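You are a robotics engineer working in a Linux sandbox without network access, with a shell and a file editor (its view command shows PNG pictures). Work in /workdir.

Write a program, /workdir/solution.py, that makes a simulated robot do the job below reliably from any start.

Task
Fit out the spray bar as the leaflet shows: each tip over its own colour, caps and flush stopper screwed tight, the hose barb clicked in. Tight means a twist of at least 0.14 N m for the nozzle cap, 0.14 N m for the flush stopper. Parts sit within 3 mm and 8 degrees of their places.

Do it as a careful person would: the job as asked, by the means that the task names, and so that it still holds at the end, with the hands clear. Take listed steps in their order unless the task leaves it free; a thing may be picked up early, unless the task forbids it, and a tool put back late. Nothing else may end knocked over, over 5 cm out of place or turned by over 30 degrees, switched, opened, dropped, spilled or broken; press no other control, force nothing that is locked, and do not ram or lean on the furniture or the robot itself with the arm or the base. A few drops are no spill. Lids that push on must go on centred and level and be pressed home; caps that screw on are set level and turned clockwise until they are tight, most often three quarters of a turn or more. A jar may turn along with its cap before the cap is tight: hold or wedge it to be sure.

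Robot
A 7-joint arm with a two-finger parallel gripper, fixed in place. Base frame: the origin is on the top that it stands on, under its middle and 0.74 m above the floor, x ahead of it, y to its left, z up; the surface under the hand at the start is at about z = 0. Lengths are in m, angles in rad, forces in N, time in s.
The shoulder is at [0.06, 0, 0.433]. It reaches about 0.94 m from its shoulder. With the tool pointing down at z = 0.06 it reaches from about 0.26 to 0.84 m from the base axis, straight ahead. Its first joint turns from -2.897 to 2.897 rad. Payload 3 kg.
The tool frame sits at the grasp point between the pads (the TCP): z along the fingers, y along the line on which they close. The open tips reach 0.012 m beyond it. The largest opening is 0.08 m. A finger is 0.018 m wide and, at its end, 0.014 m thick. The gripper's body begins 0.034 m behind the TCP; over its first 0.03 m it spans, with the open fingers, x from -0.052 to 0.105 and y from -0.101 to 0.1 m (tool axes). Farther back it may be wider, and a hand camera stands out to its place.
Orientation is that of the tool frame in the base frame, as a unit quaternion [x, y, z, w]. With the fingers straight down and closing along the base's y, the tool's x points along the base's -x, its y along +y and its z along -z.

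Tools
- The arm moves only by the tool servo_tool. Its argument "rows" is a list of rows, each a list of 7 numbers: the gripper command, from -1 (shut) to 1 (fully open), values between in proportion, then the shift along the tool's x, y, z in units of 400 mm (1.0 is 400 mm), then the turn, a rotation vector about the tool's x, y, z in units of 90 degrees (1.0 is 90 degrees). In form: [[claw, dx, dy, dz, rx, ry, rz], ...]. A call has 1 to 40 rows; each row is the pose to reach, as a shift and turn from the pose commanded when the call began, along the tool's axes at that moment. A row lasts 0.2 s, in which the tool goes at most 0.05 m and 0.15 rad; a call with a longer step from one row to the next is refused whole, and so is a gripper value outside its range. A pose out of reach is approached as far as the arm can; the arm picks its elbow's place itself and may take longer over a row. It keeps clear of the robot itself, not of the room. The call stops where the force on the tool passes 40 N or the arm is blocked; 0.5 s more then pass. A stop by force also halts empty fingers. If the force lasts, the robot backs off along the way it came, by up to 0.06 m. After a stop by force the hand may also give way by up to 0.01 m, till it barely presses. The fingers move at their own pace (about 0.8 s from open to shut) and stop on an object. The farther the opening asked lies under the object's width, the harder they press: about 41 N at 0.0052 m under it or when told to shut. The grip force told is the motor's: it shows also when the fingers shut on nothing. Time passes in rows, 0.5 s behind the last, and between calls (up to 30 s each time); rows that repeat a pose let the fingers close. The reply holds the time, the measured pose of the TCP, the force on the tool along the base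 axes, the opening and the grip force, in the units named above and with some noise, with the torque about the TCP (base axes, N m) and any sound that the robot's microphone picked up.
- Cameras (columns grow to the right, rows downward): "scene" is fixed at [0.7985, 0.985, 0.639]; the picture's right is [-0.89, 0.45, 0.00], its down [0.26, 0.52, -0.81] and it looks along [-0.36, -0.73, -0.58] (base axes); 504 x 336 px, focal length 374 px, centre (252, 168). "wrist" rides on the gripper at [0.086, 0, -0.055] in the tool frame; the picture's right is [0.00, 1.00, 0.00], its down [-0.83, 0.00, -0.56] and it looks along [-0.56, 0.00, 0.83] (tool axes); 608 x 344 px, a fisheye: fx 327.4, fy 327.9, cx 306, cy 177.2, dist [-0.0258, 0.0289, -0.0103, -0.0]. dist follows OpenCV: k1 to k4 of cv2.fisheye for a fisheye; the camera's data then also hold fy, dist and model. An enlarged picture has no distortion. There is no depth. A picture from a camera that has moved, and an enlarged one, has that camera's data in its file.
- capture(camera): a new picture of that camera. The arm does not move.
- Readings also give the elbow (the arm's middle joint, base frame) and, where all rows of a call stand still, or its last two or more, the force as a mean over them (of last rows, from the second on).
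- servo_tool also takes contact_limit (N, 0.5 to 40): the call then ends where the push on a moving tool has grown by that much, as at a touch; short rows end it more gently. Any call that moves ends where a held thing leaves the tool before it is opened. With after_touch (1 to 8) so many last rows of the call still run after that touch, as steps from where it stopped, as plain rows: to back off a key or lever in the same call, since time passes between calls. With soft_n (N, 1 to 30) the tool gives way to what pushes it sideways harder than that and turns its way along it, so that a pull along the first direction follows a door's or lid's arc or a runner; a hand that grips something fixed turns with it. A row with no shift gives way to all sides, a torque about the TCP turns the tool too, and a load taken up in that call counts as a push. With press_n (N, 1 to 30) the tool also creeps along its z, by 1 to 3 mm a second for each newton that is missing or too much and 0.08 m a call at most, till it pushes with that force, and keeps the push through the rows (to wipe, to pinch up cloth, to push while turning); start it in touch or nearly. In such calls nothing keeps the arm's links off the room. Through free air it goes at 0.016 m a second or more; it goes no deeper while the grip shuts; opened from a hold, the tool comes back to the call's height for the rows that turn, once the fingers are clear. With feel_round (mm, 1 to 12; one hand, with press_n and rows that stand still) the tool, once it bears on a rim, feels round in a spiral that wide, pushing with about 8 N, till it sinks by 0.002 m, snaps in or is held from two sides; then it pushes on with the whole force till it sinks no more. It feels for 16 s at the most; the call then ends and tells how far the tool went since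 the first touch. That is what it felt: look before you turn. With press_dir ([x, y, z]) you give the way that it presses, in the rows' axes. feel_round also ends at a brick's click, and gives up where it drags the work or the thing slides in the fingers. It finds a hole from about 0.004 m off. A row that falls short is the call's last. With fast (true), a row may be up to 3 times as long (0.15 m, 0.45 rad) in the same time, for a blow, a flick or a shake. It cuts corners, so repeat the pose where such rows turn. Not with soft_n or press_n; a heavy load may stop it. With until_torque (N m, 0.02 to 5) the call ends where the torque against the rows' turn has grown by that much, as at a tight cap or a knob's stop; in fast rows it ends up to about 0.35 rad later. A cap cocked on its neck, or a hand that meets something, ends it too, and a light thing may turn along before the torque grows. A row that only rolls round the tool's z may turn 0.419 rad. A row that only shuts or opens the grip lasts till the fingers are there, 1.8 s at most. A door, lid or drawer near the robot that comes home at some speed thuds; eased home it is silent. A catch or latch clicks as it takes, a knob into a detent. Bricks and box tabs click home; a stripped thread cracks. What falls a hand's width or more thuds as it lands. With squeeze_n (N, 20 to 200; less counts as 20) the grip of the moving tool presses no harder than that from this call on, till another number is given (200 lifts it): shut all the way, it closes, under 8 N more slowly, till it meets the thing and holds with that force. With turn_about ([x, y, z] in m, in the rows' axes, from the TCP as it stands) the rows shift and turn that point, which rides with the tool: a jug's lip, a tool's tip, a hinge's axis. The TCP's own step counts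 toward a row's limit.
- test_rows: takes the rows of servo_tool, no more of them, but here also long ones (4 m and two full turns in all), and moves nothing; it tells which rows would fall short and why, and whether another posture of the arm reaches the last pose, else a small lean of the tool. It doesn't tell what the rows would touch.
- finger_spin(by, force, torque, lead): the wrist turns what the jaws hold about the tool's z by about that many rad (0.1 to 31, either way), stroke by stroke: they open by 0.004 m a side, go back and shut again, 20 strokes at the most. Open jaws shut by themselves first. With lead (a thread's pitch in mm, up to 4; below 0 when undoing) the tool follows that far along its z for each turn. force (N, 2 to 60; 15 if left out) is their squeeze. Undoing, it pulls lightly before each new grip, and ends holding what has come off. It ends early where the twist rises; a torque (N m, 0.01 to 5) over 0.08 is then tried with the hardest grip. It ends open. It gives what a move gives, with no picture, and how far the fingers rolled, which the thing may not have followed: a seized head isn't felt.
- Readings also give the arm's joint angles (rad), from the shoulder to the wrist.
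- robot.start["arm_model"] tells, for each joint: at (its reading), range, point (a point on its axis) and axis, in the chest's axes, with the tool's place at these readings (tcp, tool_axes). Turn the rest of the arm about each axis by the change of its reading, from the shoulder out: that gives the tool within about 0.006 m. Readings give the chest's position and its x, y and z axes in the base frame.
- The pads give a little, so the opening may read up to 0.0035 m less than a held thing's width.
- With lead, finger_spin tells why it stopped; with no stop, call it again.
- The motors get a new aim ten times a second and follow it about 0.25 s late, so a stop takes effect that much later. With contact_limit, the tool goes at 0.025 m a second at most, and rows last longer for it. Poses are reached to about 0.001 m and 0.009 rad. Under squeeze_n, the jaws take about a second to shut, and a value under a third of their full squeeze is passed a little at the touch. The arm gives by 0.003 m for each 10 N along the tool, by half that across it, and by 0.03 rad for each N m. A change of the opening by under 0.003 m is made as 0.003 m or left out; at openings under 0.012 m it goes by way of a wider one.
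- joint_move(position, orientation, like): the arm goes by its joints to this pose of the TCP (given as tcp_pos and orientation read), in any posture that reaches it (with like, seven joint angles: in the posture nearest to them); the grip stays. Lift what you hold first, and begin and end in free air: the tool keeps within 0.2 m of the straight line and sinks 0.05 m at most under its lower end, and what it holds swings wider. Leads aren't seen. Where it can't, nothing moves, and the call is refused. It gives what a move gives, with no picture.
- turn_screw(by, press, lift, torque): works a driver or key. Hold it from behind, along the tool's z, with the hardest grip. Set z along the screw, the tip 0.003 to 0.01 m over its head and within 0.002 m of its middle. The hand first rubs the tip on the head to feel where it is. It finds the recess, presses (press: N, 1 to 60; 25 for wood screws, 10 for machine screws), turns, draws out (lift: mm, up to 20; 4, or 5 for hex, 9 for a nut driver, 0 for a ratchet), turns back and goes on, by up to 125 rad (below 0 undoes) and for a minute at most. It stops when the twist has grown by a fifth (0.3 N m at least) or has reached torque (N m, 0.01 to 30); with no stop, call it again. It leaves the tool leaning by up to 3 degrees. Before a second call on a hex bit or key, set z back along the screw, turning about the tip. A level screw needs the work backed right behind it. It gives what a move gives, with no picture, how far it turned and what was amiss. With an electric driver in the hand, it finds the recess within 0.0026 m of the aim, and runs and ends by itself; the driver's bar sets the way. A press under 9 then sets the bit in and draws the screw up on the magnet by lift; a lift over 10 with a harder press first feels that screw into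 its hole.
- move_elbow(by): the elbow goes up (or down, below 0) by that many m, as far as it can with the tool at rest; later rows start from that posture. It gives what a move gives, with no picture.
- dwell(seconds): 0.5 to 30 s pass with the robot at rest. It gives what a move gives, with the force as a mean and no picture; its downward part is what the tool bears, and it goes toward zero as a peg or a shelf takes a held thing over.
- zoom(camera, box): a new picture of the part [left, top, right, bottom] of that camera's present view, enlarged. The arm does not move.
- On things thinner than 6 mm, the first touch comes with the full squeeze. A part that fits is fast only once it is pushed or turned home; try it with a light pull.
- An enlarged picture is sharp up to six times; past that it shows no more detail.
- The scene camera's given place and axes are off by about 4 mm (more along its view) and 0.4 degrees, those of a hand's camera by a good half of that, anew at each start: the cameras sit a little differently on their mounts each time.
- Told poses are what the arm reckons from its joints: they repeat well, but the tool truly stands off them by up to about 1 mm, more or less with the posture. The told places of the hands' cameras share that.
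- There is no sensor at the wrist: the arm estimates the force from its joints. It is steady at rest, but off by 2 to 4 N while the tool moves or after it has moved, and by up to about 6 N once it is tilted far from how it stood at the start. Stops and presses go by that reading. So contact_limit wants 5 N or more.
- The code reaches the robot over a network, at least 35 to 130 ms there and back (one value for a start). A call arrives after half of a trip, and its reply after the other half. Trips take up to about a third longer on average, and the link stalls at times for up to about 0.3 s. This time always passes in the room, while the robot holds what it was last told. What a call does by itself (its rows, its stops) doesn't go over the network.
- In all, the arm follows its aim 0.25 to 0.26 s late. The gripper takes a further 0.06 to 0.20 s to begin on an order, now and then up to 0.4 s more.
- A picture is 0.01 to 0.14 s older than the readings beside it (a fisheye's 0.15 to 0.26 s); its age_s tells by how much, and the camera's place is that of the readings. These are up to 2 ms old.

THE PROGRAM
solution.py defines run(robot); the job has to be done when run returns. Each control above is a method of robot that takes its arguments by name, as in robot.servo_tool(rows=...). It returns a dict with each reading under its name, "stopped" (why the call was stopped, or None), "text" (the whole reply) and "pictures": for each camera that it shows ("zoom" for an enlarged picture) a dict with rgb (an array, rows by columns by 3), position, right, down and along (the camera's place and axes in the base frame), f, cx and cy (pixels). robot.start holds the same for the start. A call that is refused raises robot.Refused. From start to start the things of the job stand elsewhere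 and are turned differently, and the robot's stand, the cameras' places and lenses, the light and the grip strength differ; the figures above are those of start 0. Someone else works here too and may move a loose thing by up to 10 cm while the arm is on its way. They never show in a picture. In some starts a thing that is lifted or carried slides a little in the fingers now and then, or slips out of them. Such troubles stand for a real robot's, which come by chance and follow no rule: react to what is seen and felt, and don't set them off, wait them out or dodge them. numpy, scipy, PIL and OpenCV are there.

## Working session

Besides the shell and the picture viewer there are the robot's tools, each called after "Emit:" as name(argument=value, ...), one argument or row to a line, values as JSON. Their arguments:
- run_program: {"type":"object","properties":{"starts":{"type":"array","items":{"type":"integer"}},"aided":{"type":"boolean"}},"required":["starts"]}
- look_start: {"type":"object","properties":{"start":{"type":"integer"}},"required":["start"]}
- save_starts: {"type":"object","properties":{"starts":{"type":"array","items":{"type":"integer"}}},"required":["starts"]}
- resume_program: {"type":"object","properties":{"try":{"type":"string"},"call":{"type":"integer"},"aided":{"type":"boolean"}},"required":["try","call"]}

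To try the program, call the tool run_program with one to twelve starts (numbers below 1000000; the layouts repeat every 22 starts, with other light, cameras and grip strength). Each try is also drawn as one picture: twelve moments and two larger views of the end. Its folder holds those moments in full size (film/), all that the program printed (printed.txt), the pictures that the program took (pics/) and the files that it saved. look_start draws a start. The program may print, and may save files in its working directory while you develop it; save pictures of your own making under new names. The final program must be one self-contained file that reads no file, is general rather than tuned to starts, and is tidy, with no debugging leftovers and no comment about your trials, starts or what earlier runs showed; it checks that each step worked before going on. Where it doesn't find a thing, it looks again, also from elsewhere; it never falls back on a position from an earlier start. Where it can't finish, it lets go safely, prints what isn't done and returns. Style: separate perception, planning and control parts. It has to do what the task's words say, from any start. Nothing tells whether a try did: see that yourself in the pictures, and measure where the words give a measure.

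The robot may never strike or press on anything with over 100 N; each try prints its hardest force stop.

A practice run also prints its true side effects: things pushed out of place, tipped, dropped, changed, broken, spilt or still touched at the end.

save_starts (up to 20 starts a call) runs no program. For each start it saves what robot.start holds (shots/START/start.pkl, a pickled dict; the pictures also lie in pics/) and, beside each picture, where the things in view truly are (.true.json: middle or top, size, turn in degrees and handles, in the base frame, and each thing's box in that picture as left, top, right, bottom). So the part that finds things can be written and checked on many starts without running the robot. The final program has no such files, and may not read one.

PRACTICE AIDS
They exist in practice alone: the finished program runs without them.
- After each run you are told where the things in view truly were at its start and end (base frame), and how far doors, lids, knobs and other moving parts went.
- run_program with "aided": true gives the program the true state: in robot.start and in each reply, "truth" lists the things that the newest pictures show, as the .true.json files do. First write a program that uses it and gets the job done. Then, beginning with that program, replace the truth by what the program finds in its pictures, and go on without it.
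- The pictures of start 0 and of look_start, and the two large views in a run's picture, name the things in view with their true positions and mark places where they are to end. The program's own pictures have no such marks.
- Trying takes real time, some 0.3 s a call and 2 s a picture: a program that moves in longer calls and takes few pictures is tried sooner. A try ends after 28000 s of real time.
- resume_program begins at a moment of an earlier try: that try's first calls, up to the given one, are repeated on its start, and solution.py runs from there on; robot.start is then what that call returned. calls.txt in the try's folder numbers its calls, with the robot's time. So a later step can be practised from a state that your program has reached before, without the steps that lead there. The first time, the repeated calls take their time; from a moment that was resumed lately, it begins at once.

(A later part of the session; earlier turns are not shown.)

```bash
cd /workdir && wc -l src/*.py && cat tools/build.sh && cat src/h_job.py
```

```text
   107 src/a_head.py
   266 src/b_shapes.py
   274 src/c_see.py
   449 src/d_find.py
   106 src/e_kin.py
   598 src/f_plan.py
   299 src/g_arm.py
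   381 src/h_job.py
    65 src/kin.py
  2545 total
#!/bin/sh
# build.sh [dev [extra.py]] : writes solution.py
cd /workdir
if [ "$1" = dev ]; then cat src/[a-z]_*.py tools/wrap.py $2 > solution.py; else cat src/[a-z]_*.py > solution.py; fi
python3 -c "exec(compile(open('solution.py').read().replace(\"open('trace.txt','w')\",'None'),'solution.py','exec'))"


# Where a part is tried when it doesn't go in at once: ahead and sideways of the hand.
NUDGES = [np.zeros(3), *(radius * MM * flat(np.radians(angle)) for radius, angles in
                         ((1.1, (0, 180, 90, 270)), (2.1, (0, 180, 45, 225, 135, 315, 90, 270))) for angle in angles)]


def if_any(ways):
    """The ways as they are, or None if there are none."""
    first = next(ways, None)
    return first and itertools.chain([first], ways)


class Fitter:
    """Does the leaflet's steps, and checks each of them."""

    def __init__(self, robot):
        self.scout = Scout(robot)
        self.arm, self.site = self.scout.arm, self.scout.site

    def steps_left(self):
        tips = [TIPS[self.site.bar.paints[port]] for port in NOZZLES]
        steps = [step for kinds in ([STRAINER] * 3, [SEAL] * 3, tips, [CAP] * 3) for step in zip(kinds, NOZZLES)]
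        return [(kind, port) for kind, port in steps + [(BARB, INLET), (STOPPER, FLUSH)]
                if all(thing.kind is not kind for thing in self.site.on(port))]

    def clear_bar(self):
        """Draws out the parts that lie too close to the bar to be taken, while its bare ports leave most room."""
        for _ in range(6):
            guess = next(filter(self.is_stuck, self.site.loose), None)
            if guess is None:
                break
            with contextlib.suppress(Setback):
                thing = self.scout.examine(guess)
                if thing and self.is_stuck(thing):
                    self.shove(thing)

    def is_stuck(self, thing):
        along, across, _ = np.abs(self.site.bar.pose.local(thing.middle))
        return (along < 0.23 and across < 0.05 and any(kind is thing.kind for kind, _ in self.steps_left())
                and not if_any(self.scout.planner(thing).grasps(thing, lifting_poses(thing))))

    def work(self):
        self.clear_bar()
        setbacks, troubled = collections.Counter(), False
        while steps := self.steps_left():
            kind, port = steps[0]
            try:
                (self.recover if troubled else self.do)(kind, port)
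                troubled = False
            except Setback as setback:
                print(f"{kind.name}, {port.name}: {setback}")
                setbacks[kind, port], troubled = setbacks[kind, port] + 1, True
            if setbacks[kind, port] > 12:
                raise DeadEnd(f"the {kind.name} doesn't go onto the {port.name}")

    def do(self, kind, port):
        if port not in self.site.unchecked:
            self.bring(kind, port)
        thing = self.confirm(port)
        if kind is BARB:
            thing = self.press_home(thing, port)
        elif kind.winged:
            thing = self.screw_down(thing, port)
        del self.site.unchecked[port]
        self.site.fitted.append(thing)

    def recover(self, kind, port):
        """After a setback: lays down what is still held, or looks for what has slipped out.

        What lies loosely on the nozzles may have suffered, and is to be checked again.
        """
        seat, here = self.site.seat(kind, port), self.arm.pose.p
        if self.arm.holding:
            self.lay_down(seat)
        elif self.arm.load:
            self.arm.load = None
            if np.linalg.norm((here - seat.p)[:2]) < 0.06:
                self.site.unchecked.setdefault(port, Thing(kind, seat))
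            self.scout.scan(here)
        self.site.distrust()

    def bring(self, kind, port):
        """Fetches a part and sets it on its port. One that lies awkwardly is first brought into the open."""
        seat = self.site.seat(kind, port)
        for _ in range(4):
            thing = self.scout.find(kind)
            planner = self.scout.planner(thing)
            if grasps := if_any(planner.transfers(thing, seat)):
                self.pick(thing, grasps)
                return self.put(seat, port)
            if grasps := if_any(planner.grasps(thing, lifting_poses(thing))):
                self.pick(thing, grasps)
                self.lay_down(seat)
            else:
                self.shove(thing)
        raise Setback("it can't be taken so that it fits")

    def pick(self, thing, grasps):
        grasp = self.scout.go(grasps)
        view, others = self.scout.snap(thing.middle, 0.04), self.site.around(thing)
        now = thing
        if visible_share(view, thing, others) > 0.4:
            now = fit([view], thing, (1 * MM, 1 * MM, 0.2 * MM, 0.01, 0.01, 0.03), others=others, reach=2 * MM)
            if now.match < 0.4 or np.linalg.norm(now.middle - thing.middle) > 3 * MM:
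                raise Setback("it isn't where it was")
        poses = [pose.shifted(now.middle - thing.middle) for pose in grasp.poses]
        self.site.tried.append(poses[-1])
        sink = 2.5 * MM if thing.kind is SEAL and not thing.perched else 0
        if self.arm.feel_along(poses[:-1] + [poses[-1].shifted(-sink * UP)]) > sink + 2.5 * MM:
            self.give_up(grasp, poses, "the fingers met something")
        self.close_on(thing)
        if self.arm.gap < MM or not -4.5 * MM < self.arm.gap - grasp.shut < 2 * MM:
            self.give_up(grasp, poses, "the fingers missed it")
        tool = self.arm.pose
        self.arm.load = squared(in_hand(now, tool.shifted(tool.R[:, 1] * tool.local(poses[-1].p)[1])))
        self.leave(poses)
        if self.arm.pose.gap_to(tool)[0] < 0.015:
            self.give_up(grasp, poses, "it doesn't come away")
        self.site.forget(thing)
        self.look_in_hand()

    def give_up(self, grasp, poses, reason):
        self.arm.open(grasp.gap)
        self.leave(poses)
        raise Setback(reason)

    def close_on(self, thing):
        """A seal keeps its shape in a firm grip only while a peg fills it."""
        if thing.kind is not SEAL:
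            self.arm.grip()
        elif thing.perched:
            self.arm.grip(20)
        else:
            self.arm.pinch(15 * MM)

    def shove(self, thing):
        """Brings a part that the fingers can't get round into the open, and looks where it has got to."""
        way = self.scout.go(self.scout.planner(thing).shoves(thing, heading(self.site.bar.pose.R[:, 0])))
        shift = self.drag(way) if way.note == "drag" else self.push(way) if way.note == "push" else self.nip(thing, way)
        self.site.forget(thing)
        self.site.note(Thing(thing.kind, thing.pose.shifted(shift * [0.7, 0.7, 0]), 0.5))
        self.scout.scan(thing.middle)

    def drag(self, way):
        """Presses on a part and draws it along. Returns how far."""
        over, end, start, touch = way.poses
        self.site.tried.append(touch)
        if self.arm.feel_along(way.poses[:3], 0.003) < 3 * MM:
            self.arm.feel_along([start, touch.shifted(-4 * MM * UP)], force=5)
            self.arm.move(self.arm.pose.shifted(-2.2 * MM * UP))
            self.arm.move(self.arm.aim.shifted(end.p - start.p), 2 * MM, contact_limit=18)
        shift = self.arm.pose.p - start.p
        self.arm.move(end)
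        self.arm.move(over)
        return shift

    def nip(self, thing, way):
        """Catches a bit of a part between the pads and draws it along. Returns how far."""
        over, end, start = way.poses
        self.site.tried.append(start)
        self.arm.feel_along(way.poses)
        self.close_on(thing)
        caught = self.arm.gap > MM
        self.arm.move(end, 3 * MM, contact_limit=18)
        self.arm.open(way.gap)
        self.arm.move(end)
        self.arm.move(over)
        return caught * (end.p - start.p)

    def push(self, way):
        """Pushes a part along with a finger. Returns how far."""
        start, end = way.poses[2:]
        self.site.tried.append(start)
        if self.arm.feel_along(way.poses[:3], 0.004) < 2 * MM:
            self.arm.move(end, 2 * MM, contact_limit=12)
        shift = self.arm.pose.p - start.p
        self.leave(way.poses)
        return shift

    def leave(self, poses):
        """Goes back out along the poses, from the stretch that the hand has got to."""
        here = self.arm.pose.p
        detours = [np.linalg.norm(a.p - here) + np.linalg.norm(b.p - here) - a.gap_to(b)[0]
                   for a, b in zip(poses, poses[1:])]
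        for pose in poses[np.argmin(detours)::-1]:
            if self.arm.move(pose):
                self.arm.move(pose)

    def look_in_hand(self):
        arm, load = self.arm, self.arm.load
        view = self.scout.snap(arm.pose.apply(load.middle), 1.5 * load.kind.size + 4 * MM)
        arm.load = fit_in_hand(view, load)
        arm.lost |= arm.load is load and arm.claw > -1 and is_gone(view, Thing(load.kind, view.tool @ load.pose), ())
        if not arm.holding:
            raise Setback("it slipped out of the fingers")

    def put(self, seat, port):
        """Sets the held part on the port and lets go."""
        arm, kind = self.arm, self.arm.load.kind
        way = self.scout.go(self.scout.planner().placings(arm.load, arm.gap, seat))
        for nudge in NUDGES:
            self.look_in_hand()
            way = next(self.scout.planner().placings(arm.load, arm.gap, way.note, step=360), None)
            if way is None:
                raise Setback("it has shifted in the fingers")
            side = way.poses[0].R[:, 1]
            hover, goal = (pose.shifted(nudge[0] * np.cross(side, UP) + nudge[1] * side) for pose in way.poses)
            beyond = 0.5 * MM + (kind.heights[1] - kind.heights[2]) * MM
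            arm.feel_along([hover, goal.shifted(-beyond * UP)], self.clearance(kind, port) + beyond,
                           force=15 if kind is BARB else 9)
            if arm.holding and arm.pose.apply(arm.load.pose.p)[2] < self.site.bar.level + kind.heights[0] * MM:
                self.site.unchecked[port] = Thing(kind, Pose(seat.p, way.note.R))
                return self.release(way.gap, hover)
            arm.move(hover)
        raise Setback("it doesn't go in")

    def clearance(self, kind, port):
        """How far over its seat a part is still clear of the port and of what is on it."""
        tops = [thing.pose.apply(thing.kind.points)[:, 2].max() for thing in self.site.on(port)]
        return max([self.site.bar.mouth(port)[2], *tops]) - self.site.seat(kind, port).p[2] + 3 * MM

    def release(self, gap, hover):
        self.arm.open(gap)
        self.arm.move(hover, 0.01)

    def lay_down(self, seat):
        """Lays the held part on bare table, if it can be so that it is easy to take to the seat from there."""
        load = self.arm.load
        places = free_places(self.site, self.scout.surveys, self.arm.pose.p)[:30:3]
        way = self.scout.go(self.scout.planner().stagings(load, self.arm.gap, places, seat))
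        if not self.arm.holding:
            raise Setback("it slipped out of the fingers")
        self.arm.feel_along([way.poses[0], way.poses[-1].shifted(-0.5 * MM * UP)])
        self.release(way.gap, way.poses[0])
        self.site.note(Thing(load.kind, way.note))

    def confirm(self, port):
        """The unchecked part as it sits on its port.

        If it doesn't, it counts as loose again, and so does what came out with it.
        """
        thing = self.site.unchecked[port]
        if seated := self.check_seal(thing, port) if thing.kind is SEAL else self.check_seat(thing):
            self.site.unchecked[port] = seated
            return seated
        if find_bore(self.scout.snap(thing.middle, 0.035), self.site.bar, port, MM) is not None:
            self.site.fitted = [other for other in self.site.fitted if other not in self.site.on(port)]
        self.scout.scan(thing.middle)
        del self.site.unchecked[port]
        self.site.note(Thing(thing.kind, thing.pose.shifted(max(0, self.site.bar.mouth(port)[2] - thing.floor) * UP)))
        raise Setback("it doesn't sit right")

    def look_again(self, thing, views):
        views.append(self.scout.look_at(thing.middle, 0.16, 40, 0.035, views))

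    def check_seat(self, thing):
        """The part as it is seen to sit where it should, or None. In doubt, it is looked at from other sides."""
        views, seated = [], None
        while not seated and len(views) < 4:
            if views or np.linalg.norm(self.arm.pose.p - thing.middle) > 0.09:
                self.look_again(thing, views)
            else:
                views.append(self.scout.snap(thing.middle, 0.035))
            seated = sits_right(views[-1], thing, self.site)
        return seated

    def check_seal(self, seal, port):
        """The seal if it is seen from two sides to lie flat, patted down if need be; else None."""
        views, states, pats = [], [], 0
        while states != ["flat"] * 2:
            askew = "askew" in states or len(set(states)) > 1
            if states == ["missing"] * 3 or (askew and pats == 3):
                return None
            if askew:
                self.pat_down(seal)
                states, pats = [], pats + 1
            self.look_again(seal, views)
            states.append(seal_state(views[-1], seal, self.site, port))
        return seal

    def pat_down(self, seal):
        """Presses a seal that hangs askew down round the strainer's stem."""
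        way = self.scout.go(self.scout.planner().pats(seal))
        self.site.tried.append(way.poses[-1])
        self.arm.feel_along([way.poses[0], way.poses[-1].shifted(-4 * MM * UP)], 0.014, 11)
        self.release(28 * MM, way.poses[0])

    def take_from_above(self, thing):
        """Lowers the upright, open hand round a part on its port. Returns the way that it came."""
        height, opening = UPRIGHT_HOLDS[thing.kind]
        yaws = heading(thing.pose.R[:, 0]) + np.radians(np.arange(0, 360, 180 if thing.kind.winged else 30))
        poses = [Pose(thing.pose.p + height * MM * UP, tool_axes(yaw)) for yaw in yaws]
        ways = [Way([pose.shifted(0.045 * UP), pose], opening * MM, 0) for pose in poses]
        way = self.scout.go(self.scout.planner().sift(ways))
        if self.arm.feel_along(way.poses) > 2 * MM:
            self.leave(way.poses)
            raise Setback("the fingers met something")
        return way

    def screw_down(self, thing, port):
        """Turns a cap or the stopper clockwise, half a turn at a time, till it is tight."""
        way = self.take_from_above(thing)
        home = self.site.seat(thing.kind, port, home=True)
        pose, turned, tight = way.poses[-1], 0.0, False
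        while not tight and turned < 9 * np.pi:
            while self.arm.posture[6] > -0.9:
                self.arm.servo([[0, 0, 0, 0, 0, -angle] for angle in np.linspace(0, np.pi, 10)[1:]])
                pose = pose.turned(np.pi * UP)
            self.arm.move(pose)
            self.arm.grip()
            angle, tight = self.twist(press=turned == 0)
            turned += angle
            self.arm.open(way.gap)
            sunk = min(thing.pose.p[2] - home.p[2], PITCH * turned / (2 * np.pi))
            pose = Pose(way.poses[-1].p - sunk * UP, pose.turned(-angle * UP).R)
        self.arm.move(pose.shifted(0.045 * UP))
        reckoned = self.site.unchecked[port] = Thing(thing.kind, thing.pose.turned(-turned * UP).shifted(-sunk * UP))
        screwed = Thing(thing.kind, Pose(home.p, reckoned.pose.R))
        seen = tight and self.check_seat(screwed)
        if not seen and not (tight and reckoned.pose.p[2] - home.p[2] < 0.5 * MM):
            raise Setback("it doesn't screw down")
        return seen or screwed

    def twist(self, press):
        """Turns what the fingers hold by half a turn. Returns the angle turned and whether it has come tight.

        It is tight when the torque ends a turn, and ends the next one again at once.
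        """
        turned, last_stop = 0.0, None
        while turned < np.pi - 0.05 or last_stop is not None:
            before, rest = self.arm.pose.R, np.pi - turned if last_stop is None else 0.6
            angles = np.linspace(0, rest, int(rest / (0.2 if last_stop is None else 0.05)) + 2)[1:]
            steps = [[0, 0, angle / (2 * np.pi) * PITCH, 0, 0, angle] for angle in angles]
            stopped = self.arm.servo(steps, until_torque=0.35, **({"press_n": 5} if press else {}))
            turned += (-rotvec_of(self.arm.pose.R @ before.T)[2] + 1) % (2 * np.pi) - 1
            if stopped and "torque" not in stopped:
                break
            if stopped and last_stop is not None and turned - last_stop < 0.25:
                return last_stop, True
            last_stop = turned if stopped else None
        return turned, False

    def press_home(self, thing, port):
        """Pushes the barb straight down till it clicks and withstands a light pull."""
        way = self.take_from_above(thing)
        self.arm.grip()
        for force in (30, 34, 38):
            self.arm.move(way.poses[-1].shifted(-0.02 * UP), 0.8 * MM, contact_limit=force)
            clicked = self.arm.heard
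            self.arm.move(way.poses[-1].shifted(-MM * UP), 2 * MM)
            if fast := clicked or self.arm.move(way.poses[-1].shifted(6 * MM * UP), 0.7 * MM, contact_limit=8):
                break
        self.release(way.gap, way.poses[0])
        home = Thing(BARB, self.site.seat(BARB, port, home=True))
        if not (fast and (self.check_seat(home) or clicked)):
            raise Setback("it doesn't click home")
        return home

    def stand_clear(self):
        """Lets go of what is still held, on the table or on whatever lies under the hand, and lifts the hand."""
        if self.arm.holding:
            with contextlib.suppress(Setback):
                self.lay_down(self.site.seat(self.arm.load.kind, NOZZLES[1]))
        if self.arm.holding:
            self.arm.feel_along([self.arm.pose, self.arm.pose.shifted(-self.arm.pose.p[2] * UP)])
            self.arm.open(self.arm.gap + 8 * MM)
        self.arm.move(self.arm.pose.shifted(max(0.17 - self.arm.pose.p[2], 0) * UP), contact_limit=15)


def run(robot):
    fitter, undone = Fitter(robot), "all steps"
    try:
        fitter.scout.explore()
        undone = None
        fitter.work()
    except (Setback, DeadEnd, robot.Refused) as trouble:
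        print(f"Giving up: {trouble}")
    fitter.stand_clear()
    undone = undone or ", ".join(f"{kind.name} ({port.name})" for kind, port in fitter.steps_left())
    print(f"Not done: {undone}" if undone else "The spray bar is fitted out.")
```

```bash
cd /workdir && cat src/g_arm.py && cat tools/stress.py && cat src/a_head.py
```

```text
# ---------------------------------------------------------------------------- control

class Setback(Exception):
    """A step went wrong, but another look and another try may mend it."""


class DeadEnd(Exception):
    """The job can't go on."""


class Arm:
    """Moves the arm and the fingers, and keeps the newest reading."""

    SHORT = "the arm fell short"

    def __init__(self, robot):
        self.robot, self.reading = robot, robot.start
        self.kinematics = Kinematics(robot.start)
        self.claw = 1.0
        self.load = None                         # the part that was taken, in the tool's frame
        self.lost = False                        # whether it is known to have fallen out
        self.offsets = np.zeros(7)               # how far the joints truly stand off their readings
        self._aim = tool_pose(robot.start)

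    @property
    def error(self):
        return self.kinematics.errors([self.posture], self.offsets)[0]

    @property
    def pose(self):
        return self.error @ tool_pose(self.reading)

    @property
    def aim(self):
        """The pose last commanded, from which rows are reckoned."""
        return self.error @ self._aim

    @property
    def posture(self):
        return np.array(self.reading["joint angles"])

    @property
    def gap(self):
        return self.reading["finger_gap"]

    @property
    def holding(self):
        return self.load is not None and self.gap > MM and not self.lost

    @property
    def heard(self):
        return "heard:" in self.reading["text"]

    def _take(self, reading, aim):
        self.reading = reading
        self.lost |= self.load is not None and "left the tool" in reading["text"]
        distance, angle = aim.gap_to(tool_pose(reading))
        self._aim = aim if distance < 1.4 * MM and angle < 0.016 and not reading["stopped"] else tool_pose(reading)
        return reading["stopped"] or (self.SHORT if distance > 8 * MM or angle > 0.06 else None)

    def _rows(self, steps):
        return [[self.claw, *row] for row in (np.asarray(steps, float) / np.repeat([0.4, np.pi / 2], 3)).tolist()]

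    def _steps(self, poses):
        back = self.aim.inverse()
        return [[*step.p, *rotvec_of(step.R)] for step in (back @ pose for pose in poses)]

    def servo(self, steps, **options):
        """Runs rows of a shift (m) and a turn (rad) in the tool's axes; tells why they stopped short, if they did."""
        aim = self._aim @ Pose(np.array(steps[-1][:3], float), turn(steps[-1][3:]))
        return self._take(self.robot.servo_tool(rows=self._rows(steps), **options), aim)

    def follow(self, poses, **options):
        for first in range(0, len(poses), 40):
            if stopped := self.servo(self._steps(poses[first:first + 40]), **options):
                return stopped
        return None

    def can_follow(self, poses):
        return not poses or "fall short" not in self.robot.test_rows(rows=self._rows(self._steps(poses)))["text"]

    def move(self, goal, pace=0.012, **options):
        """Goes straight to the pose, by pace metres in a row."""
        return self.follow(line(self.aim, goal, pace), **options)

    def feel_along(self, poses, slow=0.008, force=7):
        """Goes through the poses, creeping the last slow metres, up to a touch. Tells how far short it stayed."""
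        goal, way = poses[-1], poses[-1].p - poses[-2].p
        near = goal.shifted(-min(slow, np.linalg.norm(way)) * unit(way))
        stops = [self.aim, *poses[:-1], near]
        path = [pose for a, b in zip(stops, stops[1:]) for pose in line(a, b, 5 * MM) + [b]]
        stopped = self.follow(path + [near, *line(near, goal, 1.5 * MM)], contact_limit=force)
        return goal.gap_to(self.pose)[0] if stopped else 0.0

    def open(self, gap):
        claw, self.load, self.lost = float(np.clip(gap / 0.04 - 1, -0.99, 1)), None, False
        if abs(claw - self.claw) > 0.03 or self.claw == -1:
            self.claw = claw
            self.servo([np.zeros(6)])

    def grip(self, squeeze=200):
        self.claw = -1.0
        self.servo([np.zeros(6)], squeeze_n=squeeze)

    def pinch(self, gap):
        """Closes on a soft part no further than to this opening."""
        for _ in range(3):
            self.open(gap)
            self.servo([np.zeros(6)] * 2)
            if abs(self.gap - gap) < 0.9 * MM:
                break
            self.open(gap + 8 * MM)

    def swing(self, posture):
        """Goes to the posture by a joint move."""
        p, R = (x[0] for x in self.kinematics.forward(posture)[:2])
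        orientation = Rotation.from_matrix(R).as_quat().tolist()
        try:
            reading = self.robot.joint_move(position=p.tolist(), orientation=orientation, like=posture.tolist())
        except self.robot.Refused:
            return self.steer(posture)
        return self._take(reading, Pose(p, R))

    def steer(self, posture):
        """Takes the tool along the path that it has on the straight line of the joints to the posture."""
        p, R = self.kinematics.forward(np.linspace(self.posture, posture, 31))[:2]
        shifts, turns = np.diff(p, axis=0), rotvec_of(R[1:] @ R[:-1].transpose(0, 2, 1))
        strides = max(np.linalg.norm(shifts, axis=1).max() / 0.025, np.linalg.norm(turns, axis=1).max() / 0.11)
        postures = np.linspace(self.posture, posture, int(30 * strides) + 2)[1:]
        poses = list(map(Pose, *self.kinematics.forward(postures)[:2]))
        return next(filter(None, (self.follow(poses[k:k + 25]) for k in range(0, len(poses), 25))), None)

    def travel(self, legs):
        """Goes a route's legs; tells why it stopped short, if it did."""
        for posture, steered in legs:
            if stopped := self.steer(posture) if steered else self.swing(posture):
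                return stopped
        return None


class Scout:
    """Takes the hand about the room, takes pictures, and keeps the site up to date."""

    def __init__(self, robot):
        self.robot, self.arm, self.eye, self.site = robot, Arm(robot), Eye(robot.start), Site()
        self.surveys = []

    def planner(self, without=None):
        return Planner(self.arm.kinematics, room_of(self.site, without), self.arm.posture, self.site.tried)

    def go(self, ways):
        """Takes the hand to the beginning of the first of the ways that it can get to, and returns that way."""
        load = self.arm.load
        for way in itertools.islice(ways, 6):
            route = self.planner().route(way.posture, self.arm.gap if load else way.gap, load)
            if route is None:
                continue
            if not load:
                self.arm.open(way.gap)
            stopped = self.arm.travel(route)
            if not stopped and self.arm.can_follow(way.poses[1:]):
                return way
            if stopped not in (None, Arm.SHORT):
                raise Setback(f"stopped on the way: {stopped}")
            self.site.tried.append(way.poses[-1])
        raise Setback("no free way leads there")

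    def picture(self, box):
        """Pictures are older than the readings beside them, so the hand first rests a moment."""
        time.sleep(0.3)
        return View(self.robot.zoom(camera="wrist", box=box)["pictures"]["zoom"], self.arm.pose, self.arm.gap, self.eye)

    def snap(self, target, half):
        return self.picture(self.eye.box(self.arm.pose, target, half))

    def look_at(self, target, distance, tilt, half, unlike=(), **options):
        """A view of what lies within half of the target, from another side than the views in unlike."""
        rays = [target - view.camera.p for view in unlike]
        gap = 0.08 if half > 0.1 or options.get("aside") else self.arm.gap
        self.go(self.planner().viewpoints(self.eye, target, distance, tilt, gap, rays, **options))
        return self.snap(target, half)

    def explore(self):
        """Finds the bar, the leaflet and the parts, and learns where the camera truly sits."""
        self.arm.move(self.arm.pose.shifted(max(0.42 - self.arm.pose.p[2], 0) * UP), 0.03)
        overviews = self.find_bar()
        self.surveys = [self.survey(along, -0.02, 0.46) for along in (0, 0.28, -0.26)]
        self.site.leaflet = find_leaflet(overviews + self.surveys, self.site.bar) or self.site.leaflet
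        self.gauge_ports(overviews + self.surveys)
        self.read_knobs()
        self.site.racks = {rack: pose for rack in RACKS if (pose := find_rack(self.surveys, self.site.bar, rack))}
        for view in self.surveys:
            self.site.take_in(view)

    def find_bar(self):
        views, (width, height) = [], self.eye.frame.tolist()
        for azimuth in np.radians((0, 50, -50, 100, -100)):
            R = tool_axes(azimuth + np.pi, -angle_between(self.eye.told.axis, UP))
            lookout = Pose(0.45 * flat(azimuth) + 0.62 * UP - R @ self.eye.told.p, R)
            self.go(self.planner().sift([Way([lookout], 0.01, 0)]))
            views += [self.picture([left, 0, left + height, height]) for left in (0, width - height)]
            self.eye.learn_table(views)
            bar = find_bar(views)
            leaflet = bar and find_leaflet(views, bar)
            if leaflet:
                break
        if bar is None:
            raise DeadEnd("the spray bar can't be found")
        self.site.bar, self.site.leaflet = bar, leaflet
        return views

    def survey(self, along, across, distance):
        """A wide view from above of a place in the bar's frame."""
        return self.look_at(self.site.bar.pose.apply([along, across, 0]), distance, 0, distance, leeway=15)

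    def gauge_ports(self, wide_views):
        """Calibrates on the pads, and on the empty bores: from all sides and distances, all over the picture."""
        site, eye, kinematics, views, sightings = self.site, self.eye, self.arm.kinematics, [], []
        plan = zip(itertools.cycle((NOZZLES[1], NOZZLES[0], FLUSH, NOZZLES[1], NOZZLES[2], INLET)),
                   itertools.cycle((0.22, 0.17, 0.15, 0.15, 0.24)),
                   itertools.cycle(((0, (0,)), (20, (0,)), (-20, (0,)), (15, (90, -90)))))
        for port, distance, (aside, rolls) in itertools.islice(plan, 24):
            earlier = views[-2:] + [s.view for s in sightings if s.port is port]
            try:
                views.append(self.look_at(site.bar.mouth(port), distance, 30, 0.03, earlier,
                                          aside=aside, rolls=rolls, leeway=10))
            except Setback:
                continue
            place = find_bore(views[-1], site.bar, port, 15 * MM if len(sightings) < 3 else 5 * MM)
            if place is None:
                continue
            sightings.append(Sighting(port, views[-1], self.arm.posture, place))
            marks = [mark for view in wide_views for mark in find_pads(view)] if len(sightings) > 6 else []
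            eye.mount, _, site.bar, misfit = calibrate(eye, kinematics, site.bar, sightings, marks)
            if len(sightings) > 5 and misfit.max() > MM:
                del sightings[misfit.argmax()]
            elif len(sightings) >= 16:
                break
        if len(sightings) < 7:
            raise DeadEnd("the bar's ports can't be made out")
        eye.mount, self.arm.offsets, site.bar, _ = calibrate(eye, kinematics, site.bar, sightings, marks)

    def read_knobs(self):
        bar = self.site.bar
        for port in NOZZLES:
            knob = bar.pose.apply(KNOB + [port.along * MM, 0, 0])
            bar.paints[port] = (read_knob(self.surveys, bar, port)
                                or read_knob([self.look_at(knob, 0.2, 10, 0.04)], bar, port))
            if bar.paints[port] is None:
                raise DeadEnd(f"the colour of the {port.name} can't be told")

    def scan(self, place):
        self.site.take_in(self.look_at(place * [1, 1, 0], 0.36, 0, 0.36, leeway=15))

    def find(self, kind):
        """A loose part of the kind, seen closely from two sides. Looks further and further afield for it."""
        refuted = []
        stations = ((along, across) for across in (0.14, -0.13, 0.01, 0.3) for along in (0, 0.22, -0.22, 0.44, -0.44))
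        for _ in range(40):
            guesses = [thing for thing in self.site.loose
                       if thing.kind is kind
                       and sum(np.linalg.norm(thing.middle - place) < 0.012 for place in refuted) < 2]
            if guesses:
                guess = max(guesses, key=lambda thing: thing.match)
                if thing := self.examine(guess):
                    return thing
                refuted.append(guess.middle)
                self.scan(guess.middle)
            elif station := next(stations, None):
                with contextlib.suppress(Setback):
                    self.site.take_in(self.survey(*station, 0.34), kind)
            else:
                break
        raise DeadEnd(f"no {kind.name} can be found")

    def examine(self, guess):
        """The part that lies about where the guess does, or None."""
        site, kind, views, thing = self.site, guess.kind, [], guess
        site.forget(guess)
        while len(views) < 2 or (len(views) < 3 and thing.match < 0.7):
            views.append(self.look_at(thing.middle, 0.17, 25, 0.06, views))
            place = thing.middle * [1, 1, 0] + np.clip(thing.floor, site.bar.level, None) * UP
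            thing = identify(views, kind, place, site.fixtures, 0.02 if len(views) == 1 else 0.012)
            if thing is None or thing.match < 0.4:
                return None
        for view in views:
            site.take_in(view)
        if thing.match < 0.58 or site.engulfs(thing):
            return None
        drop = min(thing.floor - site.floors(thing), key=abs)
        if abs(drop) < 2.4 * MM:
            settled = Thing(kind, thing.pose.shifted(-drop * UP))
            spread = MM, MM, 0.03 * MM, 0.003, 0.003, 0.05
            thing = Thing(kind, fit(views, settled, spread, others=site.fixtures, reach=1.5 * MM).pose, thing.match)
        site.loose = [other for other in site.loose
                      if np.linalg.norm(other.middle - thing.middle) > kind.size] + [thing]
        return thing

# ======================= development only: forced drops
_MAXSET=1000
_pick0=Fitter.pick; _RNG=None; _skip=set(); _TODO={}
def _pick(self,thing,grasps):
    global _RNG
    if _RNG is None:
        _RNG=np.random.default_rng(int(abs(self.arm.robot.start['tcp_pos'][0])*1e6))
        for key,n in(('strainer',2),('seal',2),('tip',2),('cap',1)):
            for k in _RNG.permutation(3)[:n]: _TODO[key,NOZZLES[k]]=1
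        _TODO['barb',INLET]=_TODO['stopper',FLUSH]=1
    _pick0(self,thing,grasps)
    kind,port=self.steps_left()[0]; key=kind.name.split()[-1]
    if thing.kind is not kind or not _TODO.pop((key,port),0): return
    seat=self.site.seat(kind,port); arm=self.arm; u=_RNG.random(); how='lift'
    way=next(self.scout.planner().placings(arm.load,arm.gap,seat),None)
    route=way and self.scout.planner().route(way.posture,arm.gap,arm.load)
    if route and u>0.85: arm.travel(route); how='hover'
    elif route and u>0.3:
        qs=[arm.posture]+[q for q,_ in route]; L=np.cumsum([0]+[np.abs(b-a).max()+0.3 for a,b in zip(qs,qs[1:])]); s=_RNG.random()**0.7*L[-1]; how='route'
        k=min(np.searchsorted(L,s)-1,len(route)-1); k=max(k,0); f=(s-L[k])/(L[k+1]-L[k])
        arm.travel(route[:k]+[(qs[k]+f*(qs[k+1]-qs[k]),route[k][1])])
    load=arm.load; _p('>> DROP',how,kind.name,np.round(arm.pose.p*1000),'bar frame',np.round(self.site.bar.pose.local(arm.pose.p)*1000))
    arm.open(arm.gap+8*MM); arm.servo([np.zeros(6)]*3); arm.grip(); arm.load=load
    raise Setback('DROP')
Fitter.pick=_pick
_left0=Fitter.steps_left
Fitter.steps_left=lambda self:[s for s in _left0(self) if s[1] not in _skip]
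_work0=Fitter.work; _do0=Fitter.do; _tries=collections.Counter()
def _do(self,kind,port):
    if port not in self.site.unchecked:
        _tries[kind,port]+=1
        if _tries[kind,port]>7: raise DeadEnd('too many tries')
    _do0(self,kind,port)
Fitter.do=_do
def _work(self):
    while self.steps_left():
        try: _work0(self)
        except DeadEnd as e:
            kind,port=self.steps_left()[0]; _print('FAIL',kind.name,port.name,e); _p('>> FAIL',kind.name,port.name,e); _skip.add(port); self.stand_clear(); self.arm.load=None
Fitter.work=_work
def print(*a,**k):
    if _sys._getframe(1).f_code.co_name=='work': _p('>> setback',*a)
    else: _print(*a,**k)
"""Fit out the spray bar: strainers, seals, tips, caps, hose barb, flush stopper.

The file has four parts: shapes (what the parts and the hand look like), perception
(finding things in pictures), planning (postures, grasps and free paths) and control
(moving the arm and doing the steps of the leaflet).
"""
import collections
import contextlib
import itertools
import time
from dataclasses import dataclass, replace
from functools import cached_property

import cv2
import numpy as np
from scipy import ndimage
from scipy.optimize import least_squares
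from scipy.sparse.csgraph import dijkstra
from scipy.spatial import ConvexHull, cKDTree
from scipy.spatial.transform import Rotation

MM = 0.001
UP = np.array([0.0, 0.0, 1.0])


def unit(v):
    v = np.asarray(v, float)
    return v / np.maximum(np.linalg.norm(v, axis=-1, keepdims=True), 1e-12)


def turn(rotvec):
    return Rotation.from_rotvec(rotvec).as_matrix()


def rotvec_of(matrix):
    return Rotation.from_matrix(matrix).as_rotvec()


def wrap(angle):
    return (angle + np.pi) % (2 * np.pi) - np.pi


def heading(v):
    return float(np.arctan2(v[1], v[0]))


def flat(angle):
    return np.array([np.cos(angle), np.sin(angle), 0.0])


def angle_between(a, b):
    return float(np.arccos(np.clip(unit(a) @ unit(b), -1, 1)))


@dataclass(frozen=True, eq=False)
class Pose:
    """A rigid frame: place p and axes R (as columns)."""
    p: np.ndarray
    R: np.ndarray

    def __matmul__(self, other):
        return Pose(self.p + self.R @ other.p, self.R @ other.R)

    def inverse(self):
        return Pose(-self.R.T @ self.p, self.R.T)

    def apply(self, points):
        return np.asarray(points, float) @ self.R.T + self.p

    def local(self, points):
        return (np.asarray(points, float) - self.p) @ self.R

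    def shifted(self, shift):
        return Pose(self.p + np.asarray(shift, float), self.R)

    def turned(self, rotvec, about=None):
        about = self.p if about is None else about
        spin = turn(rotvec)
        return Pose(about + spin @ (self.p - about), spin @ self.R)

    def towards(self, other, share):
        spin = turn(share * rotvec_of(other.R @ self.R.T))
        return Pose(self.p + share * (other.p - self.p), spin @ self.R)

    def gap_to(self, other):
        return (float(np.linalg.norm(other.p - self.p)),
                float(np.linalg.norm(rotvec_of(other.R @ self.R.T))))

    @property
    def axis(self):
        return self.R[:, 2]


def line(start, goal, pace):
    """Poses that lead straight to the goal in steps of at most pace."""
    distance, angle = start.gap_to(goal)
    count = int(max(distance / pace, angle / 0.12)) + 1
    return [start.towards(goal, k / count) for k in range(1, count + 1)]


def tool_axes(yaw, pitch=0.0):
    """Fingers down. yaw leads from the camera to the fingers; pitch > 0 lowers the camera."""
    return turn(yaw * UP) @ turn([0.0, -pitch, 0.0]) @ np.diag([-1.0, 1.0, -1.0])


def tool_pose(reading):
    return Pose(np.array(reading["tcp_pos"]), Rotation.from_quat(reading["orientation"]).as_matrix())
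```

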